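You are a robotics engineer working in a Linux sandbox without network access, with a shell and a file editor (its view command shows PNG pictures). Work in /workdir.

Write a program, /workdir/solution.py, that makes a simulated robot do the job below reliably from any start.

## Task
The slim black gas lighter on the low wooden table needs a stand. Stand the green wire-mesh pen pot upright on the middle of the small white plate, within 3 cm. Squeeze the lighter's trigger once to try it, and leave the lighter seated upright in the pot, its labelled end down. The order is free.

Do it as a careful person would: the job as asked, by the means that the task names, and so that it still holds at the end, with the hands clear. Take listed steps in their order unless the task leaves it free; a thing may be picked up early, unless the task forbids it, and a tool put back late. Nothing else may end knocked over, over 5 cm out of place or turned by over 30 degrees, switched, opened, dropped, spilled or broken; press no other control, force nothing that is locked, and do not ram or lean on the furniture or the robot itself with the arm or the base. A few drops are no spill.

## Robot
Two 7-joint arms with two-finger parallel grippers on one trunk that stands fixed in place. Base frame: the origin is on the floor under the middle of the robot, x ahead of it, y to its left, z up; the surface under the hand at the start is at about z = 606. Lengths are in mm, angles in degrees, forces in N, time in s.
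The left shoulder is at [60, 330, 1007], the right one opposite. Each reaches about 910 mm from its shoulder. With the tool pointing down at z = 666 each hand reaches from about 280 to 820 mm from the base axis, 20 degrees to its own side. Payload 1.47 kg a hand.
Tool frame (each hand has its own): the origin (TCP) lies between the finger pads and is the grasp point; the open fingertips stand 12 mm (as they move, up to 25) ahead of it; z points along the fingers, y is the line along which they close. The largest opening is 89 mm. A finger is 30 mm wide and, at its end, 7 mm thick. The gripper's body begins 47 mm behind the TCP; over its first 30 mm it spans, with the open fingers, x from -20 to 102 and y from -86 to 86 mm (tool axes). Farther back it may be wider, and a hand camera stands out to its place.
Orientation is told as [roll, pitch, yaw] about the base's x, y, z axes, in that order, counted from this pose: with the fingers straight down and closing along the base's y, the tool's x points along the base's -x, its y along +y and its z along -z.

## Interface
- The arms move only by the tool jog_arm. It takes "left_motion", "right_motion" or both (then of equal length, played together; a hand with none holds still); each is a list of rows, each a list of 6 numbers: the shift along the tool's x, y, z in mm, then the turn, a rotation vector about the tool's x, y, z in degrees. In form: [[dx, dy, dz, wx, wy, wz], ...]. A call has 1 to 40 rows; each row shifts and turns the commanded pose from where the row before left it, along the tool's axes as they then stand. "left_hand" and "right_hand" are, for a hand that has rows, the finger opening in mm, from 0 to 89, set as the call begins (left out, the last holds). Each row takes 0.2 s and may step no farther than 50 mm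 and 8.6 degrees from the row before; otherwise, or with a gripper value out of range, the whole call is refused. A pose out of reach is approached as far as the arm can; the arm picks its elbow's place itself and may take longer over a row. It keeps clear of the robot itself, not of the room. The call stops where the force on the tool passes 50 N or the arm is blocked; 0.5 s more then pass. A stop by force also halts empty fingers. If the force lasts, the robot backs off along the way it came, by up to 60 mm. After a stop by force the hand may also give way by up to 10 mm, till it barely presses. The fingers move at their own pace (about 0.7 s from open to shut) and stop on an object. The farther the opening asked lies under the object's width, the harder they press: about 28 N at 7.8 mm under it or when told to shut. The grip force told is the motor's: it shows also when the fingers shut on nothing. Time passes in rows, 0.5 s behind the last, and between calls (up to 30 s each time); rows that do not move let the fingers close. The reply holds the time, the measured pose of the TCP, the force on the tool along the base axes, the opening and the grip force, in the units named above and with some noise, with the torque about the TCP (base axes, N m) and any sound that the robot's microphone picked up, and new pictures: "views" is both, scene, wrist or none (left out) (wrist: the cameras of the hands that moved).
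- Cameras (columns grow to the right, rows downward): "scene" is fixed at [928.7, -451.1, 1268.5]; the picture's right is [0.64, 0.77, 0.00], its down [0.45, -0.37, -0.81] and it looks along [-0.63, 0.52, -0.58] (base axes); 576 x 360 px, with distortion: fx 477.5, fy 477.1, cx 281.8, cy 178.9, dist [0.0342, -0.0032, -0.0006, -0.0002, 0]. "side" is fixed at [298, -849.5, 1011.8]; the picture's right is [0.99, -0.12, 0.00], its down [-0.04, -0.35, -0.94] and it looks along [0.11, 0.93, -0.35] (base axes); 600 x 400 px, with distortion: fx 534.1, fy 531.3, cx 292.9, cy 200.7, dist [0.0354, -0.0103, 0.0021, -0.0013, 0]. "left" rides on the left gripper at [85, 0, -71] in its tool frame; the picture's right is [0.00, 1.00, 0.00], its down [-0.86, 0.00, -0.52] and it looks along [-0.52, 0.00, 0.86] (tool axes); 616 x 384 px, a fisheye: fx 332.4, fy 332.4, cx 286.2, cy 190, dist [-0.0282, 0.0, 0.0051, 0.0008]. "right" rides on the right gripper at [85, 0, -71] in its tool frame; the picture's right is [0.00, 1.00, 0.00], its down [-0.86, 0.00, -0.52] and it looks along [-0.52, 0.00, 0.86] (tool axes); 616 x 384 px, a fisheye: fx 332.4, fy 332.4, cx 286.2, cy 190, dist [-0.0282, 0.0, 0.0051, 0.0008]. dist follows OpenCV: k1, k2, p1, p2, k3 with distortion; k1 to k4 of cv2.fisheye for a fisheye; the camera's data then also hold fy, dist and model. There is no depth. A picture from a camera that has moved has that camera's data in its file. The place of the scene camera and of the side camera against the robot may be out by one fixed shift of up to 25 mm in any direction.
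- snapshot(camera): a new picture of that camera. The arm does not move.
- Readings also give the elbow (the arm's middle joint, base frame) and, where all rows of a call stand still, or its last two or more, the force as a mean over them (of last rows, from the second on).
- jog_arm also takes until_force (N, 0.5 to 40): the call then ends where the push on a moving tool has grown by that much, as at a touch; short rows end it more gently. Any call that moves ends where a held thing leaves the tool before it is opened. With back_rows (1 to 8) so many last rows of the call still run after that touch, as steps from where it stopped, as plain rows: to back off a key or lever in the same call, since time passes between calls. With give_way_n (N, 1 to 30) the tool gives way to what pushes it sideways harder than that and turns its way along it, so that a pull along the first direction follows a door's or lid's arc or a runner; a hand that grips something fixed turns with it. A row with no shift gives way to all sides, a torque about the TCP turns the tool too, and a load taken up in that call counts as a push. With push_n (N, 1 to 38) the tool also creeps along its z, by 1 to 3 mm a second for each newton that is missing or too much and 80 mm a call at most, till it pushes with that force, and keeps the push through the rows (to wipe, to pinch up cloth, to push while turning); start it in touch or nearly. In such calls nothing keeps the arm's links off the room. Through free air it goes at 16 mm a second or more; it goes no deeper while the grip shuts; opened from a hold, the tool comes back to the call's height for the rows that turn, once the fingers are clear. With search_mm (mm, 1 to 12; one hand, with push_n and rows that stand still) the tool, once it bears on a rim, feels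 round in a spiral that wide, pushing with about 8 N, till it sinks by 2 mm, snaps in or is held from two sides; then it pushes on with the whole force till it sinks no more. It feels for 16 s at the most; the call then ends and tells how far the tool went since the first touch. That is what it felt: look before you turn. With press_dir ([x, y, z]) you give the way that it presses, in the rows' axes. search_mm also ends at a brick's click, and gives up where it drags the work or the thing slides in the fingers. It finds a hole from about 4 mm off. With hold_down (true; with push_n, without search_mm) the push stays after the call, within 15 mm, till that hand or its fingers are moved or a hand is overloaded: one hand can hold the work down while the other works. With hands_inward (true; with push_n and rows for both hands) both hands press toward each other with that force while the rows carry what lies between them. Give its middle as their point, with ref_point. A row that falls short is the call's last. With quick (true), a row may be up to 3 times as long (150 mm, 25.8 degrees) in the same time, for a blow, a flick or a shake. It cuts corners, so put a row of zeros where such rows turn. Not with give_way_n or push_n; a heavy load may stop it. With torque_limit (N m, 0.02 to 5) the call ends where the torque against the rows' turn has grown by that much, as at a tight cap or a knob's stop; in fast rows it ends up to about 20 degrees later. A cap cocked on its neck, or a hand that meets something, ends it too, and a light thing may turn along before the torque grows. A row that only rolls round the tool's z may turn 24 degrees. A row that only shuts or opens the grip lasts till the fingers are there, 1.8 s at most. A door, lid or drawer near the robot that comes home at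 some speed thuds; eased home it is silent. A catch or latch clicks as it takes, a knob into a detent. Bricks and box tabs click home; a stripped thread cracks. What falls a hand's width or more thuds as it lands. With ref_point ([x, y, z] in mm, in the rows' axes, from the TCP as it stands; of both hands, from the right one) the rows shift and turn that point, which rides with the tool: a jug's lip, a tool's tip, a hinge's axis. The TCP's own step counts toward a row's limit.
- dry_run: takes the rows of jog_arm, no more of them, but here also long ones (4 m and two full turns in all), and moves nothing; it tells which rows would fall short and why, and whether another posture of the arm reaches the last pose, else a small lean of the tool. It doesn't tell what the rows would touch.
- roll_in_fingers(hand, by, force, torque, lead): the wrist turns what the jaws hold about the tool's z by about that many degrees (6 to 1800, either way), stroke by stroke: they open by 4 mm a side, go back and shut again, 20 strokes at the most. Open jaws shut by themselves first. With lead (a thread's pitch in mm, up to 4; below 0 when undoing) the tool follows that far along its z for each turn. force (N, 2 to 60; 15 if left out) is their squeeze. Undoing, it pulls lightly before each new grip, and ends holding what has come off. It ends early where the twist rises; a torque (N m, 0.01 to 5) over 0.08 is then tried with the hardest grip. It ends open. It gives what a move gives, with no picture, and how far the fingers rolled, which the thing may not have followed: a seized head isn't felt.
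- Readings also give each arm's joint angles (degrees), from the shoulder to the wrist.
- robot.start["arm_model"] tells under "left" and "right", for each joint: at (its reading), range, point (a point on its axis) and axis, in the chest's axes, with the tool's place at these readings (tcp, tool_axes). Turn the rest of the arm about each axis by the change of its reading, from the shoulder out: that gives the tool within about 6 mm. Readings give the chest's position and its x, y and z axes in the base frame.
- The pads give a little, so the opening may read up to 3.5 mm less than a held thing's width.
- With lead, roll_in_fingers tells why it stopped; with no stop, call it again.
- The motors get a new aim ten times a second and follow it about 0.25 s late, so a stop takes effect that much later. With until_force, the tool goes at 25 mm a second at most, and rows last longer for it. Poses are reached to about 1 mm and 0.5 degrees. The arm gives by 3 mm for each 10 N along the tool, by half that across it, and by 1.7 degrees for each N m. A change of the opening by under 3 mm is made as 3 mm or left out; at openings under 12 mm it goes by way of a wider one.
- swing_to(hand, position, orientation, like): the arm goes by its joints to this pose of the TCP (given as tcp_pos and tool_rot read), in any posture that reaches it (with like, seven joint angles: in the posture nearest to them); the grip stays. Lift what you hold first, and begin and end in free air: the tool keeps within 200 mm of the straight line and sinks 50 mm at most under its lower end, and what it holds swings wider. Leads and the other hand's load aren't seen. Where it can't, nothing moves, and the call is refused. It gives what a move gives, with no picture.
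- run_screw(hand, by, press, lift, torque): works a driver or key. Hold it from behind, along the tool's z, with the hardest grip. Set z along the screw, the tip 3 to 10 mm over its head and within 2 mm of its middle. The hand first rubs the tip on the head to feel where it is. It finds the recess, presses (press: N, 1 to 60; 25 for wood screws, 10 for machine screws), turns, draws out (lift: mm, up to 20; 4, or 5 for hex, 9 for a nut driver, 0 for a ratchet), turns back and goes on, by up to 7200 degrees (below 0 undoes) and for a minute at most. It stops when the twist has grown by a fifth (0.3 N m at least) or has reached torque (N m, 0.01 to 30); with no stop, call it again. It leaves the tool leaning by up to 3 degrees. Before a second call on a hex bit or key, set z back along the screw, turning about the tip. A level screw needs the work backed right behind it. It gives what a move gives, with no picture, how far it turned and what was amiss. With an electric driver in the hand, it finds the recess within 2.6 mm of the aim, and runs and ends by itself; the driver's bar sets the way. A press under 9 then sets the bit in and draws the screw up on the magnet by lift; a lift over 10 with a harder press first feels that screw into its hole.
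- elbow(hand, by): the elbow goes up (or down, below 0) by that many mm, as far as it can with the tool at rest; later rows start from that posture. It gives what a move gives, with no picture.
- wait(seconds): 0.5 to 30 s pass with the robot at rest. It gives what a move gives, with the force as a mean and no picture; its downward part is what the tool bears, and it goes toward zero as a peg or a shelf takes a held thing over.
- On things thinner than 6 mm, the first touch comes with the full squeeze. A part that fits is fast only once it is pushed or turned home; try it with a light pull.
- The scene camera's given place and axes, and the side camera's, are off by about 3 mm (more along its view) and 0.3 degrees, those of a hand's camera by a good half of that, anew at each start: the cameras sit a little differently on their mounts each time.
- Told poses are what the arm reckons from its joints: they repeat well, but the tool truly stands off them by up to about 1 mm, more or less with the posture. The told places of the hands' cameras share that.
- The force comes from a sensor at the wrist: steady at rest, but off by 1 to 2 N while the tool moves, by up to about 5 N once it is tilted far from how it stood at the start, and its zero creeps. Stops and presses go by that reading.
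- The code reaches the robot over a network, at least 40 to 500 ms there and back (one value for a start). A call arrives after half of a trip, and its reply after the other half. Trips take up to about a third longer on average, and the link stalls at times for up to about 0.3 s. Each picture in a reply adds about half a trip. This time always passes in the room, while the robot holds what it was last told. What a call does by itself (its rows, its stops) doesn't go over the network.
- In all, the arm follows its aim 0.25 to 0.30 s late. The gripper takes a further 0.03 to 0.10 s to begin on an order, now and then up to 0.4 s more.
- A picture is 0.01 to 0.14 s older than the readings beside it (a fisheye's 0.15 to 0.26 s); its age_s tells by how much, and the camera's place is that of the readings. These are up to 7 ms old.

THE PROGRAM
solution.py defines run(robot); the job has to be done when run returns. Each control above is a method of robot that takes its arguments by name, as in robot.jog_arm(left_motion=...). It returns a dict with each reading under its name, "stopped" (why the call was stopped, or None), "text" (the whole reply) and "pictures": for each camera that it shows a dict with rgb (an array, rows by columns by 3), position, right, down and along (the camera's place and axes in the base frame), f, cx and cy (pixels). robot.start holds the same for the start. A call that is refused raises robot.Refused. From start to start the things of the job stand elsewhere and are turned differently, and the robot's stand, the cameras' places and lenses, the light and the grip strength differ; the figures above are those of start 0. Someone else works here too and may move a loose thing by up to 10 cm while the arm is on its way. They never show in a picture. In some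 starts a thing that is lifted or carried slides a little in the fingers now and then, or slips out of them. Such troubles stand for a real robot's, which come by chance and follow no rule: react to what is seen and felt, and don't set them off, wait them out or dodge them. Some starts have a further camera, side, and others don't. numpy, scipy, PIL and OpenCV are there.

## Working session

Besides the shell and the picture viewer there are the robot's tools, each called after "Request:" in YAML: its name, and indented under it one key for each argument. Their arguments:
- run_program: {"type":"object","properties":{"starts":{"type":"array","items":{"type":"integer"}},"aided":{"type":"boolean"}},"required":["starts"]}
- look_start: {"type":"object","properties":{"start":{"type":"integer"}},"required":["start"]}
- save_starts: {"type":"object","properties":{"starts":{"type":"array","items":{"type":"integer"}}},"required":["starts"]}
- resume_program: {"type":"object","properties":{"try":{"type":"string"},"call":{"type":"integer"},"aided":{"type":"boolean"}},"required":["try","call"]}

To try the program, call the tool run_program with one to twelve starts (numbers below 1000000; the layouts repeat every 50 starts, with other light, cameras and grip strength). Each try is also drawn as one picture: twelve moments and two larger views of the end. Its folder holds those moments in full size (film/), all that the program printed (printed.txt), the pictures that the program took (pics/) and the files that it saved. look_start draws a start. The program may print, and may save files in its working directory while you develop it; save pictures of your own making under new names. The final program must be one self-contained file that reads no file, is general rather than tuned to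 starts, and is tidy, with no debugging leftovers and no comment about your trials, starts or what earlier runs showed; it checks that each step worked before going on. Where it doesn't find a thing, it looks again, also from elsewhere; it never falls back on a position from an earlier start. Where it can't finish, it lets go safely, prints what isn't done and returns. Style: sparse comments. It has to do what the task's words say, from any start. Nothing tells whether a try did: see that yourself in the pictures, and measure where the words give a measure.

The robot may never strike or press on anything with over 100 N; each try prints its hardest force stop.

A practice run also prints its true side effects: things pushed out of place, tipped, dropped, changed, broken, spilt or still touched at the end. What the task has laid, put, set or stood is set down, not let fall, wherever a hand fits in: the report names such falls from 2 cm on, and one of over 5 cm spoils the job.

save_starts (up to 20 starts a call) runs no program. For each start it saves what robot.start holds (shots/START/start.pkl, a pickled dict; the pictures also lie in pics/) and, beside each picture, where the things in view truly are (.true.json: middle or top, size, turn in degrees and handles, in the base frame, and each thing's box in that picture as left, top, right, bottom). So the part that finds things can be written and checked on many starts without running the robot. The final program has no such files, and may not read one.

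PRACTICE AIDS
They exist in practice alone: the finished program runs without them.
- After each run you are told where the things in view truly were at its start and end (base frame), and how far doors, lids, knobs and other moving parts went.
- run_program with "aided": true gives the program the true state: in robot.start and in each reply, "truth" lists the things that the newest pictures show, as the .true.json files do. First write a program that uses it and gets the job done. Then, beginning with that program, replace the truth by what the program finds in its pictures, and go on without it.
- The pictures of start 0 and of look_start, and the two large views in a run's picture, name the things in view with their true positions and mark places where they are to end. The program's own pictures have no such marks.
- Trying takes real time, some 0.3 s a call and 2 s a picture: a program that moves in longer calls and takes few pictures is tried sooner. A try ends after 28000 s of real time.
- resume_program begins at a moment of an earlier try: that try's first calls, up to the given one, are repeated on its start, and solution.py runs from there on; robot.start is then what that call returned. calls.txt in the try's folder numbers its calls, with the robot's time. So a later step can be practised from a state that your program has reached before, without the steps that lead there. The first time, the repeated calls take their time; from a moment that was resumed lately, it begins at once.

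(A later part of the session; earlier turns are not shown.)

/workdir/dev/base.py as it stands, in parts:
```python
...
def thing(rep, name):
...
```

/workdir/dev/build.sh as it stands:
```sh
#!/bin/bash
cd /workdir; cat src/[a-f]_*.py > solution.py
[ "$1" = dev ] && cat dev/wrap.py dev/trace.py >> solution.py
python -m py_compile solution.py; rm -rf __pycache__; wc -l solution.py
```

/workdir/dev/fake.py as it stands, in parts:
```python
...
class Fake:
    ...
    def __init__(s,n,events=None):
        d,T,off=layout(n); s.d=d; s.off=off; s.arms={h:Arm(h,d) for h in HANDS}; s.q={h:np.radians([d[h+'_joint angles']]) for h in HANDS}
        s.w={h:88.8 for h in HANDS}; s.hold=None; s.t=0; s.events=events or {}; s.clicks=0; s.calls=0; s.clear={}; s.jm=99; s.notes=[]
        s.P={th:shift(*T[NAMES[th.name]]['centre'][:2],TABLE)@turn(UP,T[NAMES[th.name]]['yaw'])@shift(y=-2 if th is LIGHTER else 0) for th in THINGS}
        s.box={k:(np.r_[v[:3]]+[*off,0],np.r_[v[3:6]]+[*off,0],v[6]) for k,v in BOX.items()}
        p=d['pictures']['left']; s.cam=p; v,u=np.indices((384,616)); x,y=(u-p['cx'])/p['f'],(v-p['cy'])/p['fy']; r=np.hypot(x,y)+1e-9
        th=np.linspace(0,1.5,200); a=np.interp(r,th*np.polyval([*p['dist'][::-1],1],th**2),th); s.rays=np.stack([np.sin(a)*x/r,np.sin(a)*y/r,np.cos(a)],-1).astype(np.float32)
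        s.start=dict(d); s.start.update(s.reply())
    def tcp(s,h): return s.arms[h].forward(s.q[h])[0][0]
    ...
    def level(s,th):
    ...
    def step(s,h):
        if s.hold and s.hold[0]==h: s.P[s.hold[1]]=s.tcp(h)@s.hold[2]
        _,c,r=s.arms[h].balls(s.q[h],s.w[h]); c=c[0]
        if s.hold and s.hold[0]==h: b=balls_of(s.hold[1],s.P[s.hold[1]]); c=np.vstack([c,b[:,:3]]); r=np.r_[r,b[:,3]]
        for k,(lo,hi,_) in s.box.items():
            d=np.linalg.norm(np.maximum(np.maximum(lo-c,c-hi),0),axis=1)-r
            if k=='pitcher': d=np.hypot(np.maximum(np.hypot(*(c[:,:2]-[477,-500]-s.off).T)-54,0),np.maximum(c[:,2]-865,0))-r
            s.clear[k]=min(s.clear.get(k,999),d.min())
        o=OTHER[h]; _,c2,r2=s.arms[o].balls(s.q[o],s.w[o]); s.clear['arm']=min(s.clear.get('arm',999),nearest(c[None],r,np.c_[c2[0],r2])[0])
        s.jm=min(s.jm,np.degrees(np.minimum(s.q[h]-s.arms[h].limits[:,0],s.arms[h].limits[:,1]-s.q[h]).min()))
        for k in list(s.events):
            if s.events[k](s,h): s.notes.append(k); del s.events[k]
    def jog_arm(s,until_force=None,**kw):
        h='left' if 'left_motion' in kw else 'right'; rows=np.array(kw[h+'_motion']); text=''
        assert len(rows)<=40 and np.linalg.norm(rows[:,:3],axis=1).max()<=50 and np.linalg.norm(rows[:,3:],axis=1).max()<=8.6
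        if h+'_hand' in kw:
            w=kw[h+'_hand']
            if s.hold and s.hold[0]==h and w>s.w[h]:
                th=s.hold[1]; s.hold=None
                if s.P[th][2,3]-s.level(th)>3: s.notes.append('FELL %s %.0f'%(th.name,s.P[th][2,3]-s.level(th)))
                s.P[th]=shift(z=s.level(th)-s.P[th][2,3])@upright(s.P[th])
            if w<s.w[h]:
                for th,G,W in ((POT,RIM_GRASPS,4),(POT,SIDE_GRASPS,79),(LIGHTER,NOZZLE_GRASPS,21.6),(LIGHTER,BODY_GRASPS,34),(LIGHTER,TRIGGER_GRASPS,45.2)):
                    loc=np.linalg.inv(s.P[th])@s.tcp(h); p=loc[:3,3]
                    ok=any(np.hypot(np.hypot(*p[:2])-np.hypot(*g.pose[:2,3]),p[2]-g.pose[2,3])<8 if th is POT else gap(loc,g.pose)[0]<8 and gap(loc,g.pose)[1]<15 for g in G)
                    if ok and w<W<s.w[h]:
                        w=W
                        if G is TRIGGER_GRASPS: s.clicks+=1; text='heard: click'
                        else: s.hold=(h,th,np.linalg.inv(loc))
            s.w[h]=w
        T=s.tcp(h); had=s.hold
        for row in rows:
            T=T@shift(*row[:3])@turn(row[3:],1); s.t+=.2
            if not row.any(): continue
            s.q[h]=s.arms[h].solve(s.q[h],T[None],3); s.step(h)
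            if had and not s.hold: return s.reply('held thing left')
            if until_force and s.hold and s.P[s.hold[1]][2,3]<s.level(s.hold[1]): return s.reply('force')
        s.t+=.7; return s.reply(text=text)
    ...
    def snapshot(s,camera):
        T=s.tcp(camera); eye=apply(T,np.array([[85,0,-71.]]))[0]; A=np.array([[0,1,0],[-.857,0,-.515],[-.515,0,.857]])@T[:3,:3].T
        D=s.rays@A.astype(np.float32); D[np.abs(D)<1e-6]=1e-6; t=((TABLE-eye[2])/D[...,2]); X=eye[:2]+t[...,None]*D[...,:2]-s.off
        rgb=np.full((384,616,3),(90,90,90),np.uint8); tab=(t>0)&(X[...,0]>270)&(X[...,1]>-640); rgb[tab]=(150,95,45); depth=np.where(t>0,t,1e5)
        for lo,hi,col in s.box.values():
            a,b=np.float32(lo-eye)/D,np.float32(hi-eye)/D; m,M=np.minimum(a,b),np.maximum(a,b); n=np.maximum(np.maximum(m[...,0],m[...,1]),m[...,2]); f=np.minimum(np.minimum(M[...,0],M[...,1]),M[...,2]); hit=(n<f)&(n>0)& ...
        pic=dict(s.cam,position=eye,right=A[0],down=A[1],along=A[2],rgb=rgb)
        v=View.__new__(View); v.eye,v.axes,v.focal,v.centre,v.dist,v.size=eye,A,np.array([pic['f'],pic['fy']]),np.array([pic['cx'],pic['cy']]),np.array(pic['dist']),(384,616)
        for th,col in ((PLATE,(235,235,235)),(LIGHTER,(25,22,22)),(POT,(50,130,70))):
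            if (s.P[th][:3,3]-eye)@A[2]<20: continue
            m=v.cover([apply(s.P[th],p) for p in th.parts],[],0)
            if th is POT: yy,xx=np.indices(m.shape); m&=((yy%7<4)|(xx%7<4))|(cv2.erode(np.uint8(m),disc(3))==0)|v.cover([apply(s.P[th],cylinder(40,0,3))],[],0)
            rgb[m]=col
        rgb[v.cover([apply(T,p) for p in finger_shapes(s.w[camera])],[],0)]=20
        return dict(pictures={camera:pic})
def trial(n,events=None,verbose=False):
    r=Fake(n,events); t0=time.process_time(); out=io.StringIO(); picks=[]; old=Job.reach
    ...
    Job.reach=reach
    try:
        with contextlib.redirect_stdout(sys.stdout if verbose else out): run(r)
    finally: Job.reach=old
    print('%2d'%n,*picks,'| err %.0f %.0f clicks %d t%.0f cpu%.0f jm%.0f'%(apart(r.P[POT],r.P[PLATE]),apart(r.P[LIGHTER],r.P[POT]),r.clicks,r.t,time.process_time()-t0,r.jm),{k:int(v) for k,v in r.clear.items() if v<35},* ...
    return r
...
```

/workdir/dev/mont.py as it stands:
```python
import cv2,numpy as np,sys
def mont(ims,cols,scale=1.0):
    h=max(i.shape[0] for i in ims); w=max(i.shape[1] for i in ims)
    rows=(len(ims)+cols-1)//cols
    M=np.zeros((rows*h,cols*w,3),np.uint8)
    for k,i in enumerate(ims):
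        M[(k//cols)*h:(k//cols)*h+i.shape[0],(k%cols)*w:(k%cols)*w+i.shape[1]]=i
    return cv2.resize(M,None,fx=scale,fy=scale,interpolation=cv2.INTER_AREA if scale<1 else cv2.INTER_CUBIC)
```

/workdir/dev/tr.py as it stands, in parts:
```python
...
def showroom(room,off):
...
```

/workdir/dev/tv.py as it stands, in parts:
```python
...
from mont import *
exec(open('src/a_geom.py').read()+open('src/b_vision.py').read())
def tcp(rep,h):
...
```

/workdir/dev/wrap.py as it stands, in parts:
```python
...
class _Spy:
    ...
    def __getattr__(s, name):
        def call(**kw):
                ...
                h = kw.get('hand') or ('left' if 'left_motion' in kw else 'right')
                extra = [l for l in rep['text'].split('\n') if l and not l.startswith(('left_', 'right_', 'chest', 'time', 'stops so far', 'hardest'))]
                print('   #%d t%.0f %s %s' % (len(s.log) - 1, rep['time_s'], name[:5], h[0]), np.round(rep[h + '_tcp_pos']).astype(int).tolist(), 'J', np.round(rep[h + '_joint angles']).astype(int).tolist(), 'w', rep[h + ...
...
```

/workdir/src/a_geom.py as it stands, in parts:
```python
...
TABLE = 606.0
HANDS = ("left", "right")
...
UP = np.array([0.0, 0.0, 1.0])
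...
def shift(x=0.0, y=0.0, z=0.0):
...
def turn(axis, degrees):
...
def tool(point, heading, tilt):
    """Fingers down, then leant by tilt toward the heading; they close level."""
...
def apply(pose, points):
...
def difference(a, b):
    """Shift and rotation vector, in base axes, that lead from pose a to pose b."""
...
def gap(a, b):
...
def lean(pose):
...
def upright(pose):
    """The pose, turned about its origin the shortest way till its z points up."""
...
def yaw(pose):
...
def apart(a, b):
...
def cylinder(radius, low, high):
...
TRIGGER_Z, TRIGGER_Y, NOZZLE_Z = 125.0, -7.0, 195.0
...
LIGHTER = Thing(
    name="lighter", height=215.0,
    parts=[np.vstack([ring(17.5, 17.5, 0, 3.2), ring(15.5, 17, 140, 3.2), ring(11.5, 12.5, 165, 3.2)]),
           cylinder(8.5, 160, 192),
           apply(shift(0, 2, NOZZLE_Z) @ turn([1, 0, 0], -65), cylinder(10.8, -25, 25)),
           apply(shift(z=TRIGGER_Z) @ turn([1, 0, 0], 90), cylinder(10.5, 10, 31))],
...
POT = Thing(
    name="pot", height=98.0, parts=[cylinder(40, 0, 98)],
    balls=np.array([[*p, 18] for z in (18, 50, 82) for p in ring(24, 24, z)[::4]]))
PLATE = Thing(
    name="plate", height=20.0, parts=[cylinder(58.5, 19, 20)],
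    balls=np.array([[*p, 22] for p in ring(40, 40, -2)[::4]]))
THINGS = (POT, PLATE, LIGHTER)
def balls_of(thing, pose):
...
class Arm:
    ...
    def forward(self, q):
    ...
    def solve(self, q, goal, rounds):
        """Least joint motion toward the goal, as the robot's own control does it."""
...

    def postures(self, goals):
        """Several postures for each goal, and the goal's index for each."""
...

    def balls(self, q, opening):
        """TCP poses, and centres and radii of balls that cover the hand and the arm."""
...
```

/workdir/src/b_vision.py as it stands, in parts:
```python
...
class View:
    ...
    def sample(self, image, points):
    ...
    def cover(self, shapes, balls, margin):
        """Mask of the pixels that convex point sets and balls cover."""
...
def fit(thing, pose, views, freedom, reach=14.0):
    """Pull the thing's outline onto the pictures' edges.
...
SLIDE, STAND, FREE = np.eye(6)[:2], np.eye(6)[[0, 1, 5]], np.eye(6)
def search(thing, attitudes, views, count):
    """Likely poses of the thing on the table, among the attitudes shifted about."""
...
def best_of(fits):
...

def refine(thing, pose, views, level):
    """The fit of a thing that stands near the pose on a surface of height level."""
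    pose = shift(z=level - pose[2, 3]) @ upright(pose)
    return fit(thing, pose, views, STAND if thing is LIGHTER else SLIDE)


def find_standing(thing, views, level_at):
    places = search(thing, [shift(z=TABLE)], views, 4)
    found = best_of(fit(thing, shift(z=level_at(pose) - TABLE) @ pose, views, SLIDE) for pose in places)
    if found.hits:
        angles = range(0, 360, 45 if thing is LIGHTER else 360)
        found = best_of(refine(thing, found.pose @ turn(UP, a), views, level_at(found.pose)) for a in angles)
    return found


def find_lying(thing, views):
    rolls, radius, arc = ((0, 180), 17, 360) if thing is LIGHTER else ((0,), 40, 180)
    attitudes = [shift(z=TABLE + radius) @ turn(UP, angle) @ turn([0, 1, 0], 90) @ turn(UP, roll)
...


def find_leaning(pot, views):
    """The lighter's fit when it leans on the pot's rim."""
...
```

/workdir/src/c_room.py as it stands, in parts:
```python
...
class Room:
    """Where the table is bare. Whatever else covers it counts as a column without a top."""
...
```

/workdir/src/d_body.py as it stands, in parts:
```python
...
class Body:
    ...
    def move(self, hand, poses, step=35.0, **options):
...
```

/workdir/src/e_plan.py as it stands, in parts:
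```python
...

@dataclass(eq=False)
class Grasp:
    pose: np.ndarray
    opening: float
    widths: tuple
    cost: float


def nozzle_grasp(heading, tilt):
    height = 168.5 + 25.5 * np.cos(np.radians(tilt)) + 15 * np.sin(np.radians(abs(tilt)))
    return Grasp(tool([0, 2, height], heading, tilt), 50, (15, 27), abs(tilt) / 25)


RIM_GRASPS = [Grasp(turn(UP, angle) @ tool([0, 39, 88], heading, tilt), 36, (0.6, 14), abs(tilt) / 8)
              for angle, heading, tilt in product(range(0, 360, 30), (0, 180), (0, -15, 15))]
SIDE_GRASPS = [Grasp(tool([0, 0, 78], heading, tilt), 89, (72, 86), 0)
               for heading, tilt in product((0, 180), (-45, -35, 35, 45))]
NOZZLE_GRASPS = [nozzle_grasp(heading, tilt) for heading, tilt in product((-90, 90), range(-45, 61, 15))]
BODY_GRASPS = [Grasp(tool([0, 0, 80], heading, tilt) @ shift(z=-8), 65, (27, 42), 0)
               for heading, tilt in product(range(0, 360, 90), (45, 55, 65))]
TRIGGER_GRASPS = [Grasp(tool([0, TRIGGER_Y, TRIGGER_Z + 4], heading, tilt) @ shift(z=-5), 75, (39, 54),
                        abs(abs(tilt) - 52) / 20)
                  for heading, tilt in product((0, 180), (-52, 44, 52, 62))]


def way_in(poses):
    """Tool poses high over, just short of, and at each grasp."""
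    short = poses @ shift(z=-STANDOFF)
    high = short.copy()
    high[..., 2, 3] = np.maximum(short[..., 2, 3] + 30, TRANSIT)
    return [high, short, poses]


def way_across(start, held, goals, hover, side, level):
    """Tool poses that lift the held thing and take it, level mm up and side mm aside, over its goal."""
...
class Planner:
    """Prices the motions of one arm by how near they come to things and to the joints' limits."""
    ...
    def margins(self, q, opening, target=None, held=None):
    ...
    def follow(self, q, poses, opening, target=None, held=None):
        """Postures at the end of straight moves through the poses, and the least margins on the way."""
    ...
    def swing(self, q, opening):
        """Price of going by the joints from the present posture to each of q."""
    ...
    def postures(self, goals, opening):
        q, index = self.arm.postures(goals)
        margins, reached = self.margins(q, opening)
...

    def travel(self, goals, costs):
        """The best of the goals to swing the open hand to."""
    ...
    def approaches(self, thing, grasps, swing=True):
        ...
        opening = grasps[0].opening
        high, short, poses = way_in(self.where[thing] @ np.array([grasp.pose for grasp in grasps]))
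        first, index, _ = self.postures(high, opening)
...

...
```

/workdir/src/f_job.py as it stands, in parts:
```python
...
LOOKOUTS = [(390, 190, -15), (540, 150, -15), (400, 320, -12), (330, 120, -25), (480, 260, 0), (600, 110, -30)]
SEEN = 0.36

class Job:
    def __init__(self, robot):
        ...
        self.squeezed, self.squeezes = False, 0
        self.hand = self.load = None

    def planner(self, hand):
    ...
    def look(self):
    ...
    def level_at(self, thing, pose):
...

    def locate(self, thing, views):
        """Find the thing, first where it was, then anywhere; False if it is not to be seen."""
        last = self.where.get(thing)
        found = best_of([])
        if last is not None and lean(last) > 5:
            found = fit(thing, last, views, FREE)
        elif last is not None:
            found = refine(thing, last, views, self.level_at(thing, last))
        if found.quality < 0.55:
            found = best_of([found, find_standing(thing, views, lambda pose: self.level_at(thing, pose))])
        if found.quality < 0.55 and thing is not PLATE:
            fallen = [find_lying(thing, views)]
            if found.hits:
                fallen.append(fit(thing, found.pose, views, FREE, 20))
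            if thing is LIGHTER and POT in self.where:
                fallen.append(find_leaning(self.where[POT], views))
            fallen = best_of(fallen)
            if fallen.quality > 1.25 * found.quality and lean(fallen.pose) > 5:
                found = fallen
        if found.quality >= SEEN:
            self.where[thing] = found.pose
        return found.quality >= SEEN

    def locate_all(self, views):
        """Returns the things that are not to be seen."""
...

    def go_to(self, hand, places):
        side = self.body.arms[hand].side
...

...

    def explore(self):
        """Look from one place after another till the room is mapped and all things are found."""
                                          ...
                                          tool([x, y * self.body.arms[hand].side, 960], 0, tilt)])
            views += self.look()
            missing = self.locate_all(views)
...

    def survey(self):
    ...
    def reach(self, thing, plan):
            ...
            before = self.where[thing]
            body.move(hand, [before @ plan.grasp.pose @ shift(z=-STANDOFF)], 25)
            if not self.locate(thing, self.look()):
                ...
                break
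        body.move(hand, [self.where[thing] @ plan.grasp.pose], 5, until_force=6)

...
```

```bash
cd /workdir; cat > dev/dbg.py <<'E'
import sys; sys.path.insert(0,'dev')
exec(open('dev/fake.py').read().split("if __name__")[0])
from mont import mont
exec('def showroom'+open('dev/tr.py').read().split('def showroom')[1].split('def draw')[0])
np.set_printoptions(precision=0,suppress=True,linewidth=150)
ims=[]
for n in map(int,sys.argv[1:]):
    r=Fake(n); j=Job(r); old=j.go_to
    def go_to(h,p):
        ok=old(h,p); print(n,h,p[0][:2],ok,r.tcp(h)[:3,3],np.degrees(r.q[h][0]),j.planner(h).margins(r.q[h],89)[0][0]) if not ok else 0; return ok
    j.go_to=go_to; j.survey(); ims.append(showroom(j.room,r.off))
    print(n,[ (th.name,gap(j.where[th],r.P[th])[0].round(1)) for th in THINGS],[r.tcp(h)[:3,3] for h in HANDS])
cv2.imwrite('v/a.png',mont(ims,4,0.6))
E
python dev/dbg.py 0 1 13 27 12 18 3 14
```

```text
0 right (540, 150) False [ 390. -190.  960.] [ -86.   27.  114.  126.  -16.   79. -141.] [194.  83. 339. 159. 228.  34.   1. 246. 348. 429.]
0 right (400, 320) False [ 390. -190.  960.] [ -86.   27.  114.  126.  -16.   79. -141.] [194.  83. 339. 159. 340.  34.   1. 246. 348. 429.]
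0 right (350, 200) False [ 390. -190.  960.] [ -86.   27.  114.  126.  -16.   79. -141.] [194.  83. 339. 159. 359.  34.   1. 246. 348. 429.]
The right arm finds no way aside.
0 [('pot', np.float64(0.2)), ('plate', np.float64(0.6)), ('lighter', np.float64(0.7))] [array([410., 340., 965.]), array([ 390., -190.,  960.])]
1 right (540, 150) False [ 390. -190.  960.] [ 103.  -37.  -70.  125.  -25.   83. -133.] [194.  54. 339. 179. 215.  40.   1. 284. 329. 367.]
1 [('pot', np.float64(0.6)), ('plate', np.float64(0.5)), ('lighter', np.float64(0.3))] [array([410., 340., 965.]), array([ 350., -340.,  965.])]
13 left (540, 150) False [390. 190. 960.] [ 77. -16. -53. 127.  -6.  77. 209.] [225.  24. 339. 140. 205. -34.   1. 384. 359. 177.]
13 right (540, 150) False [ 390. -190.  960.] [ -27.  -13.   44.  126.   13.   78. -170.] [194. 132. 339. 110. 205.   5.   1. 246. 354. 462.]
13 left (400, 320) False [390. 190. 960.] [ 77. -16. -53. 127.  -6.  77. 209.] [225.  24. 339. 140. 205. -34.   1. 384. 359. 177.]
13 left (350, 200) False [390. 190. 960.] [ 77. -16. -53. 127.  -6.  77. 209.] [225.  19. 339. 140. 340. -34.   1. 384. 359. 177.]
The left arm finds no way aside.
13 [('pot', np.float64(0.4)), ('plate', np.float64(1.3)), ('lighter', np.float64(0.6))] [array([390., 190., 960.]), array([ 350., -340.,  965.])]
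27 right (540, 150) False [ 390. -190.  960.] [ -75.   42.  109.  125.  -28.   85. -130.] [194.  43. 339. 188. 228.  40.   1. 246. 401. 492.]
27 right (400, 320) False [ 390. -190.  960.] [ -75.   42.  109.  125.  -28.   85. -130.] [194.  43. 339. 188. 340.  40.   1. 246. 401. 492.]
27 right (350, 200) False [ 390. -190.  960.] [ -75.   42.  109.  125.  -28.   85. -130.] [194.  43. 339. 188. 359.  40.   1. 246. 401. 492.]
The right arm finds no way aside.
27 [('pot', np.float64(0.2)), ('plate', np.float64(1.1)), ('lighter', np.float64(1.0))] [array([410., 340., 965.]), array([ 390., -190.,  960.])]
12 right (540, 150) False [ 390. -190.  960.] [  99.  -32.  -68.  126.  -21.   81. -137.] [194.  68. 339. 169. 228.  38.   1. 246. 348. 320.]
12 [('pot', np.float64(0.2)), ('plate', np.float64(0.8)), ('lighter', np.float64(0.6))] [array([410., 340., 965.]), array([ 350., -340.,  965.])]
18 [('pot', np.float64(0.1)), ('plate', np.float64(0.2)), ('lighter', np.float64(0.6))] [array([410., 340., 965.]), array([ 350., -340.,  965.])]
3 right (540, 150) False [ 390. -190.  960.] [ -84.   29.  113.  126.  -18.   80. -140.] [194.  77. 339. 163. 228.  35.   1. 257. 320. 480.]
3 right (400, 320) False [ 390. -190.  960.] [ -84.   29.  113.  126.  -18.   80. -140.] [194.  77. 339. 163. 340.  35.   1. 257. 320. 480.]
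3 right (350, 200) False [ 390. -190.  960.] [ -84.   29.  113.  126.  -18.   80. -140.] [194.  77. 339. 163. 359.  35.   1. 257. 320. 481.]
The right arm finds no way aside.
3 [('pot', np.float64(0.2)), ('plate', np.float64(0.3)), ('lighter', np.float64(0.8))] [array([410., 340., 965.]), array([ 390., -190.,  960.])]
14 right (540, 150) False [ 390. -190.  960.] [ -74.   42.  109.  125.  -29.   86. -129.] [194.  42. 339. 189. 215.  40.   1. 249. 439. 461.]
14 right (400, 320) False [ 390. -190.  960.] [ -74.   42.  109.  125.  -29.   86. -129.] [194.  42. 339. 189. 340.  40.   1. 249. 439. 462.]
14 right (350, 200) False [ 390. -190.  960.] [ -74.   42.  109.  125.  -29.   86. -129.] [194.  42. 339. 189. 359.  40.   1. 249. 439. 462.]
The right arm finds no way aside.
14 [('pot', np.float64(0.1)), ('plate', np.float64(0.2)), ('lighter', np.float64(1.0))] [array([410., 340., 965.]), array([ 390., -190.,  960.])]
```

View /workdir/v/a.png

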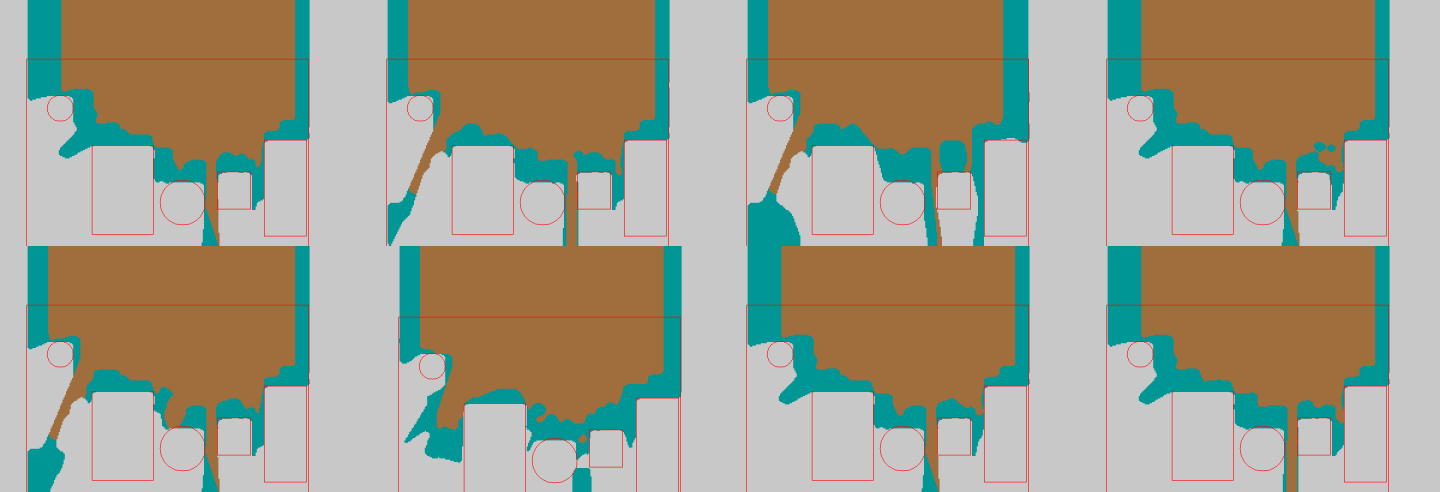

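```bash
cd /workdir; python - <<'E'
def sub(f,old,new):
    s=open(f).read(); assert old in s,(f,old); open(f,'w').write(s.replace(old,new))
A,P,J='src/a_geom.py','src/e_plan.py','src/f_job.py'
s=open(A).read()
sub(A,s[s.index("    def postures(self, goals):"):s.index("    def balls(self, q, opening):")],'''    def postures(self, goals, now):
        """Several postures for each goal, and the goal's index for each."""
        seeds = np.radians([[-swivel * 0.8, 20, swivel, 115, roll, 55, 0] for swivel, roll in
                            ((-60, 35), (-30, 15), (0, 0), (30, -15), (60, -35), (0, -80), (0, 80))])
        reach = goals[:, :3, 3] - 230 * goals[:, :3, 2] - self.points[0]
        q = np.tile(np.vstack([seeds, now]), (len(goals), 1, 1))
        q[:, :-1, 0] -= self.side * np.arctan2(reach[:, 1:2], reach[:, :1])
        index = np.repeat(np.arange(len(goals)), len(seeds) + 1)
        q, goals = q.reshape(-1, 7), goals[index]
        pose, _, axes = self.forward(q)
        q[:, 6] += np.sum(difference(pose, goals)[1] * axes[:, 6], 1)
        return (self.solve(q, goals, 14) + np.pi) % (2 * np.pi) - np.pi, index

''')
sub(P,"self.arm.postures(goals)","self.arm.postures(goals, self.now)")
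s=open(P).read()
sub(P,s[s.index("@dataclass(eq=False)\nclass Grasp"):s.index("def way_in")],'''@dataclass(eq=False)
class Grasp:
    """A tool pose on a thing. The fingers come in askew by twist and turn the thing as they shut."""
    pose: np.ndarray
    opening: float
    widths: tuple
    cost: float
    twist: float = 0.0

    @property
    def aim(self):
        return turn(UP, self.twist) @ self.pose


def on_nozzle(heading, tilt):
    """The fingertips stay just above the lighter's shoulders."""
    height = 168.5 + 25.5 * np.cos(np.radians(tilt)) + 15 * np.sin(np.radians(abs(tilt)))
    return tool([0, 2, height], heading, tilt)


RIM_GRASPS = [Grasp(turn(UP, angle) @ tool([0, 39, 88], heading, tilt), 36, (0.6, 14), abs(tilt) / 8)
              for angle, heading, tilt in product(range(0, 360, 30), (0, 180), (0, -15, 15))]
SIDE_GRASPS = [Grasp(tool([0, 0, 78], heading, tilt), 89, (72, 86), 0)
               for heading, tilt in product((0, 180), (-45, -35, 35, 45))]
NOZZLE_GRASPS = [Grasp(on_nozzle(heading, tilt), 52, (15, 27), abs(tilt) / 25 + abs(twist) / 10, twist)
                 for heading, tilt, twist in product((-90, 90), range(-45, 61, 15), (0, -25, 25))]
BODY_GRASPS = [Grasp(tool([0, 0, 80], heading, tilt) @ shift(z=-8), 60, (27, 42), abs(twist) / 10, twist)
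               for heading, tilt, twist in product(range(0, 360, 90), (45, 55, 65), (0, -25, 25))]
TRIGGER_GRASPS = [Grasp(tool([0, TRIGGER_Y, TRIGGER_Z + 4], heading, tilt) @ shift(z=-5), 75, (39, 54),
                        abs(abs(tilt) - 52) / 20)
                  for heading, tilt in product((0, 180), (-52, 44, 52, 62))]


''')
sub(P,"np.array([grasp.pose for grasp in grasps])","np.array([grasp.aim for grasp in grasps])")
sub(J,"before @ plan.grasp.pose @ shift","before @ plan.grasp.aim @ shift")
sub(J,"self.where[thing] @ plan.grasp.pose], 5","self.where[thing] @ plan.grasp.aim], 5")
s=open(J).read()
sub(J,s[s.index("    def explore(self):"):s.index("            views += self.look()")],'''    def come_out(self, hand, place):
        """From the start, go straight to a lookout, with the hand turned as the joints allow."""
        now, planner, (x, y, tilt) = self.body.pose(hand), self.planner(hand), place
        up = shift(z=max(0, 900 - now[2, 3])) @ now
        headings = np.array([0, 15, -15, 30, -30, 50, -50])
        goals = np.array([tool([x, y * planner.arm.side, 960], heading, tilt) for heading in headings])
        _, least = planner.follow(np.repeat(planner.now, len(goals), 0), [np.array([up] * len(goals)), goals], 89)
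        self.body.move(hand, [up, goals[np.argmax(np.minimum(least[:, 5], 8) - np.abs(headings) / 20)]])

    def explore(self):
        """Look from one place after another till the room is mapped and all things are found."""
        views, begun = [], bool(self.room)
        self.room = self.room or Room(self.look(), [])
        for count, place in enumerate(LOOKOUTS, 1):
            for hand in HANDS:
                if begun or views:
                    self.go_to(hand, [(*place, 0)])
                else:
                    self.come_out(hand, place)
''')
E
cat > dev/dbg2.py <<'E'
import sys; sys.path.insert(0,'dev')
exec(open('dev/fake.py').read().split("if __name__")[0])
import time as _time
class SPY: log=[]
exec(open('dev/trace.py').read())
_F=Fake.__init__
def _init(s,*a): global FK; FK=s; _F(s,*a)
Fake.__init__=_init
def _truth(th):
    P=FK.P[th]; return dict(centre=apply(P,np.array([[0,2 if th is LIGHTER else 0,th.height/2]]))[0],tilt=round(lean(P)),yaw=yaw(P))
if __name__=='__main__':
  for n in map(int,sys.argv[1:]): trial(n,verbose=True)
E
python dev/dbg2.py 12 25 | grep -v 'plate True\|True plate' | cut -c1-150
```

```text
  locate True pot at [473, -232, 655] lean 0.0 | err [0.1, 0.4, 0.0] tilt 0 q0.92 h199 n5 (0.1s)
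  locate True lighter at [685, -33, 714] lean 0.0 | err [1.4, -0.4, 0.0] tilt 0 dyaw 93 q0.84 h71 n12 (0.4s)
  locate True pot at [473, -232, 655] lean 0.0 | err [-0.0, 0.4, 0.0] tilt 0 q0.95 h395 n1 (0.0s)
  locate True lighter at [687, -33, 714] lean 0.0 | err [2.7, 0.4, 0.0] tilt 0 dyaw 97 q0.90 h168 n1 (0.1s)
  locate True pot at [473, -232, 655] lean 0.0 | err [-0.0, 0.2, 0.0] tilt 0 q0.96 h542 n1 (0.0s)
  locate True lighter at [687, -32, 714] lean 0.0 | err [2.6, 0.6, 0.0] tilt 0 dyaw 100 q0.93 h291 n1 (0.1s)
  plan_pick pot->plate right cost 1.6 tilt 0 (1.5s)
  locate True pot at [473, -232, 655] lean 0.0 | err [-0.2, -0.0, 0.0] tilt 0 q0.90 h131 n1 (0.0s)
  see_load True pot at [449, 32, 687] lean 1.1 | err [0.3, 0.3, 0.0] tilt 0 best q0.90 n1 slid [1.9 4.1] (0.0s)
  locate True pot at [449, 31, 662] lean 0.0 | err [-0.0, 0.1, 0.0] tilt 0 q0.94 h232 n1 (0.0s)
  locate True lighter at [254, -100, 605] lean 89.6 | err [-430.2, -67.2, -108.8] tilt 0 dyaw 32 q0.42 h110 n74 (4.4s)
  plan_pick lighter->None NONE (0.1s)
Stopping: there is no safe way to take hold.
Not done: the lighter is not seated in the pot; the trigger is not squeezed.
12 pR0/2 | err 0 244 clicks 0 t51 cpu9 jm8 {} 
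  locate True pot at [350, -361, 655] lean 0.0 | err [-0.1, 0.6, 0.0] tilt 0 q0.89 h125 n5 (0.1s)
  locate True lighter at [580, 203, 714] lean 0.0 | err [-0.1, -0.0, 0.0] tilt 0 dyaw -0 q0.94 h256 n12 (0.4s)
  locate True pot at [350, -361, 655] lean 0.0 | err [-0.1, 0.7, 0.0] tilt 0 q0.94 h269 n1 (0.0s)
  locate True lighter at [580, 203, 713] lean 0.0 | err [-0.1, 0.0, -0.0] tilt 0 dyaw -1 q0.96 h469 n1 (0.1s)
  locate True pot at [350, -362, 655] lean 0.0 | err [-0.1, 0.4, 0.0] tilt 0 q0.95 h417 n1 (0.0s)
  locate True lighter at [580, 203, 713] lean 0.0 | err [-0.1, -0.0, -0.0] tilt 0 dyaw -1 q0.97 h605 n1 (0.1s)
  plan_pick pot->plate right cost 5.5 tilt 15 (0.8s)
  locate True pot at [350, -362, 655] lean 0.0 | err [-0.2, -0.1, 0.0] tilt 0 q0.87 h84 n1 (0.0s)
  see_load True pot at [586, -15, 687] lean 0.7 | err [0.1, -0.1, 0.1] tilt 0 best q0.88 n1 slid [1.2 2.2] (0.0s)
  locate True pot at [584, -14, 662] lean 0.0 | err [-0.8, 0.3, 0.0] tilt 0 q0.89 h110 n1 (0.0s)
  locate True lighter at [580, 204, 713] lean 0.0 | err [-0.2, 0.8, -0.0] tilt 0 dyaw -3 q0.92 h223 n1 (0.0s)
  plan_pick lighter->pot left cost 2.5 tilt 0 (1.4s)
  locate True lighter at [580, 203, 713] lean 0.0 | err [-0.2, -0.2, -0.0] tilt 0 dyaw -0 q0.93 h212 n1 (0.0s)
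  see_load True lighter at [582, -15, 845] lean 0.1 | err [-0.8, -0.5, 1.0] tilt 0 dyaw -0 best q0.68 n1 slid [1.3 0.2] (0.0s)
  locate True pot at [585, -14, 662] lean 0.0 | err [-0.3, -0.1, 0.0] tilt 0 q0.91 h146 n1 (0.0s)
  locate True pot at [584, -14, 662] lean 0.0 | err [-0.8, 0.3, 0.0] tilt 0 q0.88 h110 n1 (0.0s)
  locate True lighter at [583, -16, 724] lean 0.0 | err [-0.9, -0.8, -0.0] tilt 0 dyaw -1 q0.67 h24 n1 (0.0s)
  locate True lighter at [583, -15, 724] lean 0.0 | err [-0.2, 0.2, -0.0] tilt 0 dyaw -1 q0.89 h98 n1 (0.0s)
  locate True pot at [585, -13, 662] lean 0.0 | err [0.0, 1.3, 0.0] tilt 0 q0.87 h86 n1 (0.0s)
  locate True lighter at [255, -192, 618] lean 82.4 | err [-328.9, -177.0, -106.9] tilt 0 dyaw 60 q0.42 h106 n74 (4.1s)
  plan_pick lighter->None NONE (0.1s)
Stopping: there is no safe way to take hold.
Not done: the lighter is not seated in the pot.
25 pR15/5 lL0/3 lL62/3 | err 0 0 clicks 1 t111 cpu11 jm8 {} 
```

```bash
cd /workdir; cat > dev/ed.py <<'E'
A,B,C,D,P,J=['/workdir/src/'+f for f in ('a_geom.py','b_vision.py','c_room.py','d_body.py','e_plan.py','f_job.py')]
def sub(f,old,new):
    s=open(f).read(); assert s.count(old)==1,(f,s.count(old),old); open(f,'w').write(s.replace(old,new))
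def cut(f,a,b,new):
    s=open(f).read(); i=s.index(a); j=s.index(b,i) if b else len(s); open(f,'w').write(s[:i]+new+s[j:])
E
python - <<'E'
exec(open('/workdir/dev/ed.py').read())
cut(J,"    def locate(self, thing, views):","    def locate_all",'''    def locate(self, thing, views):
        """Find the thing, first where it was, then anywhere; False if it is not to be seen."""
        last = self.where.get(thing)
        found = best_of([])
        if last is not None and lean(last) > 5:
            found = fit(thing, last, views, FREE)
        elif last is not None:
            found = refine(thing, last, views, self.level_at(thing, last))
        if found.quality < SURE:
            found = best_of([found, find_standing(thing, views, lambda pose: self.level_at(thing, pose))])
        if found.quality < SURE and thing is not PLATE:
            fallen = [find_lying(thing, views)]
            if found.hits:
                fallen.append(fit(thing, found.pose, views, FREE, 20))
            if thing is LIGHTER and POT in self.where:
                fallen.append(find_leaning(self.where[POT], views))
            fallen = best_of(f for f in fallen if f.quality > max(0.5, 1.25 * found.quality) and lean(f.pose) > 5)
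            found = fallen if fallen.hits else found
        if found.quality < SEEN or found.hits < 30:
            return False
        self.where[thing] = found.pose
        return True

''')
sub(J,"SEEN = 0.36","SEEN, SURE = 0.36, 0.55")
cut(J,"    def go_to(self, hand, places):","    def come_out",'''    def unseen(self, hand, goals):
        """For each pose of the open hand, how much of the things its camera would miss."""
        view, pose = self.sample_view[hand]
        groups = [balls_of(thing, place)[:, :3] for thing, place in self.where.items()]
        if PLATE in self.where:
            groups.append(balls_of(LIGHTER, self.where[PLATE])[:, :3])
        carried = pose @ np.linalg.inv(goals)
        return sum(1 - view.sample(view.open * np.float32(1), apply(carried, points)).mean(1) for points in groups)

    def go_to(self, hand, places):
        """Swing to one of the places, each x, y toward the hand's own side, tilt and cost."""
        side = self.body.arms[hand].side
        options = np.array([(*place, heading) for place in places for heading in (15, 0, -25, -50)])
        goals = np.array([tool([x, y * side, 965], heading * side, tilt) for x, y, tilt, _, heading in options])
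        costs = options[:, 3] + np.abs(options[:, 4]) / 60 + 1.5 * self.unseen(hand, goals)
        plan = self.planner(hand).travel(goals, costs)
        if plan.cost < Planner.NO_WAY:
            self.body.swing(hand, plan.pose, plan.posture)
        return plan.cost < Planner.NO_WAY

    def park(self, hand):
        places = product((330, 400), (200, 270, 340), (-15, -3))
        if not self.go_to(hand, [(x, y, tilt, (340 - y) / 25) for x, y, tilt in places]):
            print(f"The {hand} arm finds no way aside.")

''')
sub(J,'''        self.room = self.room or Room(self.look(), [])
''','''        self.room = self.room or Room(self.look(), [])
''')
sub(J,'''            views += self.look()
''','''            views += self.look()
            self.sample_view = self.sample_view or {
                hand: (view, self.body.pose(hand)) for hand, view in zip(HANDS, views)}
''')
sub(J,"self.hand = self.load = None","self.hand = self.load = self.sample_view = None")
cut(B,"def refine(","def find_lying",'''def refine(thing, pose, views, level):
    """The fit of a thing that stands near the pose on a surface of height level."""
    pose = shift(z=level - pose[2, 3]) @ upright(pose)
    if thing is not LIGHTER:
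        return fit(thing, pose, views, SLIDE)
    kept = fit(thing, pose, views, STAND)
    turned = best_of(fit(thing, kept.pose @ turn(UP, angle), views, STAND) for angle in range(45, 360, 45))
    return turned if turned.hits * turned.quality > 1.06 * kept.hits * kept.quality else kept


def find_standing(thing, views, level_at):
    places = search(thing, [shift(z=TABLE)], views, 4)
    found = best_of(fit(thing, shift(z=level_at(pose) - TABLE) @ pose, views, SLIDE) for pose in places)
    return refine(thing, found.pose, views, level_at(found.pose)) if found.hits else found


''')
E
(python dev/fake.py $(seq 0 14) > /tmp/a.txt 2>&1 &  python dev/fake.py $(seq 15 29) > /tmp/b.txt 2>&1; wait); cat /tmp/a.txt /tmp/b.txt | cut -c1-300
```

```text
 0 pR15/5 lL45/7 lR52/3 | err 0 22 clicks 1 t119 cpu10 jm11 {'arm': 29} OK 
 1 pR15/7 lL0/4 lL52/3 | err 0 2 clicks 1 t108 cpu9 jm12 {} OK 
 2 pR0/1 lL15/3 lL52/3 | err 0 1 clicks 1 t114 cpu10 jm6 {} OK 
 3 pL0/2 lL45/13 lL45/13 lL45/13 lL45/13 lL45/13 lL45/13 lL45/13 lL45/13 lL45/13 lL45/13 lL45/13 lL45/13 lL45/13 lL45/13 lL45/13 | err 0 580 clicks 0 t420 cpu38 jm12 {'bin': 19, 'sack': 26, 'arm': 22} Looking again: the fingers did not shut on the lighter. Looking again: the fingers did not shut on 
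 4 pR0/3 lL0/2 lL62/3 | err 0 2 clicks 1 t108 cpu10 jm10 {'cooker': 32} OK 
 5 pR0/3 lL30/8 lL62/3 | err 0 1 clicks 1 t113 cpu9 jm12 {'bin': 25} OK 
 6 pR0/2 lL0/3 lL52/3 | err 0 1 clicks 1 t109 cpu9 jm-26 {} OK 
 7 pL0/1 lL15/5 lL62/3 | err 0 0 clicks 1 t113 cpu10 jm11 {} OK 
 8 pR15/6 lL15/1 lL52/4 | err 0 22 clicks 1 t103 cpu10 jm13 {} OK 
 9 pL0/2 lL0/2 lL52/3 | err 0 1 clicks 1 t105 cpu10 jm11 {} OK 
10 pR15/5 lL30/12 lL62/3 | err 0 0 clicks 1 t121 cpu9 jm9 {'bin': -4, 'beaker': 24, 'wall': 16} OK 
11 pR0/1 lL0/1 lL52/3 | err 0 2 clicks 1 t105 cpu10 jm16 {'wall': 16} OK 
12 pR0/1 lL30/11 lL30/11 lL30/11 lL30/11 lL30/11 lL30/11 lL30/11 lL30/11 lL30/11 lL30/11 lL30/11 lL30/11 lL30/11 lL30/11 lL30/11 | err 0 244 clicks 0 t365 cpu40 jm8 {'sack': 26, 'kettle': 29} Looking again: the fingers did not shut on the lighter. Looking again: the fingers did not shut on the light
13 pL0/2 lL0/3 lL52/3 | err 1 1 clicks 1 t115 cpu10 jm3 {'bin': 5, 'beaker': 34, 'wall': 34} OK 
14 pR0/1 lL30/12 lL15/12 lL15/11 lL15/12 lL15/11 lL30/12 lL15/12 lL15/11 lL30/12 lL15/12 lL15/11 lL30/12 lL15/12 lL15/11 lL30/12 | err 0 153 clicks 0 t362 cpu40 jm2 {'bin': -3, 'beaker': 26} Looking again: the fingers did not shut on the lighter. Looking again: the fingers did not shut on the lighte
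15 pL0/4 lL0/2 lR52/4 | err 0 1 clicks 1 t113 cpu10 jm11 {'arm': 12} OK 
16 pR0/2 lL15/2 lL52/3 | err 0 1 clicks 1 t122 cpu12 jm12 {'bin': 28} OK 
17 pR0/1 lL0/1 lL52/3 | err 0 1 clicks 1 t105 cpu10 jm9 {} OK 
18 pL0/1 lL0/9 lR62/3 | err 0 2 clicks 1 t116 cpu17 jm9 {'sack': 6} OK 
19 pR0/3 lL15/4 lL52/3 | err 0 2 clicks 1 t125 cpu10 jm5 {} OK 
20 pL0/1 lL15/3 lR52/3 | err 0 1 clicks 1 t107 cpu16 jm5 {'bin': 30, 'beaker': 33, 'wall': 25} OK 
21 pR15/4 lL0/2 lR62/3 | err 0 4 clicks 1 t115 cpu15 jm-8 {} OK 
22 pR15/4 lL0/2 lL52/3 | err 0 13 clicks 1 t123 cpu12 jm13 {} FELL lighter 10 OK 
23 pR0/2 lL30/4 lL52/3 | err 0 1 clicks 1 t114 cpu10 jm9 {'arm': 22} OK 
24 pR0/7 lL15/4 lL52/4 | err 0 1 clicks 1 t113 cpu9 jm11 {'pitcher': 12} OK 
25 pR15/7 lL15/3 lL62/3 | err 0 2 clicks 1 t113 cpu10 jm8 {} OK 
26 pL0/1 lL0/1 lL62/3 | err 0 3 clicks 1 t115 cpu11 jm7 {'bin': 32, 'wall': 26} OK 
27 pR0/1 lL60/20 lL60/20 lL60/20 lL60/20 lL60/20 lL60/20 lL60/20 lL60/20 lL60/20 lL60/20 lL60/20 lL60/20 lL60/20 lL60/20 lL60/20 | err 0 222 clicks 0 t474 cpu41 jm5 {'bin': 32, 'sack': 11} Looking again: the fingers did not shut on the lighter. Looking again: the fingers did not shut on the lighter.
28 pR15/4 lL15/10 lL15/9 lL15/9 lL15/9 lL15/9 lL15/9 lL15/9 lL15/9 lL15/9 lL15/9 lL15/9 lL15/9 lL15/9 lL15/9 lL15/9 | err 1 433 clicks 0 t318 cpu36 jm10 {'bin': 28, 'beaker': 11, 'sack': 22} Looking again: the fingers did not shut on the lighter. Looking again: the fingers did not shut on the lighte
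29 pR15/5 lL15/2 lL62/3 | err 0 4 clicks 1 t123 cpu10 jm16 {} OK 
```

```bash
cd /workdir; python - <<'E'
exec(open('/workdir/dev/ed.py').read())
F='/workdir/dev/fake.py'
sub(F,'''                    loc=np.linalg.inv(s.P[th])@s.tcp(h); p=loc[:3,3]
''','''                    loc=np.linalg.inv(s.P[th])@s.tcp(h); p=loc[:3,3]
                    if th is LIGHTER:
                        g=min(G,key=lambda g:sum(gap(loc,g.aim)))
                        if max(gap(loc,g.aim))<8 and w<W<s.w[h]: s.P[th]=s.P[th]@turn(UP,g.twist); loc=np.linalg.inv(s.P[th])@s.tcp(h)
''')
sub(F,"for th,col in ((PLATE,(235,235,235)),(LIGHTER,(25,22,22)),(POT,(50,130,70))):","for th,col in ((PLATE,(235,235,235)),(LIGHTER,(25,22,22)),(POT,(50,130,70)),(LIGHTER,(25,22,21))):")
sub(F,"            if th is POT: yy","""            if col[2]==21: m&=v.cover([apply(s.P[th],cylinder(45,max(0,s.P[POT][2,3]+98-s.P[th][2,3]) if apart(s.P[th],s.P[POT])<50 else 0,220))],[],0)
            if th is POT: yy""")
sub(F,"        s.jm=min(s.jm,np.degrees(np.minimum(s.q[h]-s.arms[h].limits[:,0],s.arms[h].limits[:,1]-s.q[h]).min()))","""        m=np.degrees(np.minimum(s.q[h]-s.arms[h].limits[:,0],s.arms[h].limits[:,1]-s.q[h]))[0]
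        if m.min()<s.jm: s.jm=m.min(); s.jw='%sJ%d@%d'%(h[0],m.argmin()+1,s.t)""")
sub(F,"            s.clear[k]=min(s.clear.get(k,999),d.min())","""            if d.min()<s.clear.get(k,999): s.clear[k]=d.min(); s.when[k]='%d/b%d'%(s.t,d.argmin())""")
sub(F,"s.jm=99;","s.jm=99; s.when={};")
sub(F,"{k:int(v) for k,v in r.clear.items() if v<35}","r.jw if r.jm<4 else '',*['%s %d@%s'%(k,v,r.when.get(k)) for k,v in r.clear.items() if v<22]")
sub(F,"*picks,","*picks[:6],")
E
(python dev/fake.py 0 3 6 8 10 11 12 > /tmp/a.txt 2>&1 &  python dev/fake.py 13 14 21 22 24 27 28 > /tmp/b.txt 2>&1; wait); cat /tmp/a.txt /tmp/b.txt | cut -c1-300
```

```text
 0 pR15/5 lL45/7 lR52/3 | err 0 18 clicks 1 t120 cpu11 jm11  OK 
 3 pL0/2 lL45/13 lL62/3 | err 0 1 clicks 1 t115 cpu10 jm12  OK 
 6 pR0/2 lL0/3 lL52/3 | err 0 1 clicks 1 t109 cpu9 jm-26 rJ7@46 OK 
 8 pR15/6 lL15/1 lL52/4 | err 0 16 clicks 1 t105 cpu10 jm13  OK 
10 pR15/5 lL30/12 lL62/3 | err 0 1 clicks 1 t122 cpu9 jm9  bin -4@0/b4 wall 16@0/b23 OK 
11 pR0/1 lL0/1 lL52/3 | err 0 0 clicks 1 t105 cpu11 jm16  wall 16@0/b23 OK 
12 pR0/1 lL30/11 lR52/3 | err 0 2 clicks 1 t107 cpu10 jm8  OK 
13 pL0/2 lL0/3 lL52/3 | err 1 1 clicks 1 t115 cpu10 jm3 lJ7@1 bin 5@0/b13 OK 
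14 pR0/1 lL30/12 lL52/3 | err 1 1 clicks 1 t114 cpu11 jm2 lJ7@0 bin 0@60/b4 OK 
21 pR15/4 lL0/2 lR62/3 | err 0 1 clicks 1 t114 cpu15 jm-8 rJ7@48 OK 
22 pR15/4 lL0/2 lL62/3 | err 0 1 clicks 1 t118 cpu10 jm13  OK 
24 pR0/7 lL15/4 lL52/4 | err 0 1 clicks 1 t113 cpu10 jm11  pitcher 12@36/b48 OK 
27 pR0/1 lL60/20 lL52/3 | err 0 6 clicks 1 t114 cpu11 jm5  sack 12@53/b5 OK 
28 pR15/4 lL15/10 lR52/4 | err 1 1 clicks 1 t107 cpu22 jm10  beaker 11@0/b17 OK 
```

```bash
cd /workdir; sed -i "s/'stops so far', 'hardest'))/'stops so far', 'hardest')) and 'joints allow' not in l/" dev/wrap.py; sed -i "s/\.split('\\\\n') if l and not l.startswith(' ')\]\[-8:\]/.split('\\\\n') if l and not l.startswith(' ')][-5:]/" dev/wrap.py; dev/build.sh dev
```

```text
1146 solution.py
```

Request:
run_program:
  starts: [52]
  aided: true

```text
start 52: the program ran to its end; ended at 173 s after 92 calls; force stops 0; side effects: none; picture: runs/009_start52/film.png
truly, at the start (base frame, mm): pen pot middle [494.0, -235.0, 655.0], turned 68.0 degrees; small plate middle [520.0, 14.0, 616.0], turned -67.0 degrees; gas lighter middle [581.0, 242.0, 714.0], turned -57.0 degrees; gas lighter trigger middle [559.0, 228.0, 731.0], slid to -0.0 (shut 0.0, open 2.0); pen pot top [494.0, -235.0, 610.0], turned 68.0 degrees; rice cooker menu key middle [663.0, -240.0, 756.0], slid to -0.0 (shut 0.0, open 2.0); rice cooker stop key middle [704.0, -179.0, 768.0], slid to -0.0 (shut 0.0, open 2.0); rice cooker cook key middle [704.0, -301.0, 768.0], slid to -0.0 (shut 0.0, open 2.0); rice cooker lid release button middle [784.0, -240.0, 790.0], slid to -0.0 (shut 0.0, open 2.0); rice cooker middle [815.0, -240.0, 693.0], turned -90.0 degrees; rice cooker lid middle [863.0, -240.0,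 766.0], turned to 1.1 degrees (shut 0.0, open 85.0); large measuring beaker middle [672.0, 440.0, 1108.0], turned 0.0 degrees; water pitcher lid middle [450.0, -500.0, 832.0], turned to -0.0 degrees (shut 0.0, open 100.0); brown rice bag middle [715.0, 438.0, 719.0], turned 0.0 degrees; paper rice sack middle [818.0, 225.0, 815.0], turned -12.0 degrees; rice bin lid middle [808.0, 438.0, 999.0], turned 0.0 degrees
truly, at the end (base frame, mm): pen pot middle [519.0, 14.0, 663.0], turned 71.0 degrees; small plate middle [519.0, 14.0, 616.0], turned -67.0 degrees; gas lighter middle [530.0, 11.0, 726.0], turned -57.0 degrees; gas lighter trigger middle [508.0, -4.0, 743.0], slid to -0.0 (shut 0.0, open 2.0); pen pot top [517.0, 17.0, 619.0], turned 71.0 degrees; water pitcher lid middle [450.0, -500.0, 832.0], turned to -0.0 degrees (shut 0.0, open 100.0); large measuring beaker middle [672.0, 440.0, 1108.0], turned 0.0 degrees; water pitcher middle [477.0, -500.0, 719.0], turned 0.0 degrees; rice cooker menu key middle [663.0, -240.0, 756.0], slid to -0.0 (shut 0.0, open 2.0); brown rice bag middle [715.0, 438.0, 719.0], turned 0.0 degrees; rice bin lid middle [808.0, 438.0, 999.0], turned 0.0 degrees; rice cooker cook key middle [704.0, -301.0, 768.0], slid to -0.0 (shut 0.0, open 2.0)
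truly, parts that move: gas lighter trigger slides from 0 (shut) to 2 (open) mm: -0 at the start, -0 to 1.8 on the way, -0 at the end; rice cooker menu key slides from 0 (shut) to 2 (open) mm: -0 at the start, -0 to -0 on the way, -0 at the end; rice cooker stop key slides from 0 (shut) to 2 (open) mm: -0 at the start, -0 to -0 on the way, -0 at the end; rice cooker cook key slides from 0 (shut) to 2 (open) mm: -0 at the start, -0 to -0 on the way, -0 at the end; rice cooker lid release button slides from 0 (shut) to 2 (open) mm: -0 at the start, -0 to -0 on the way, -0 at the end; rice cooker lid turns from 0 (shut) to 85 (open) degrees: 1.1 at the start, 1.1 to 1.1 on the way, 1.1 at the end; water pitcher lid turns from 0 (shut) to 100 (open) degrees: -0 at the start, -0 to -0 on the way, -0 at the end
The job is done.
cpu 28 s, 93 calls
```

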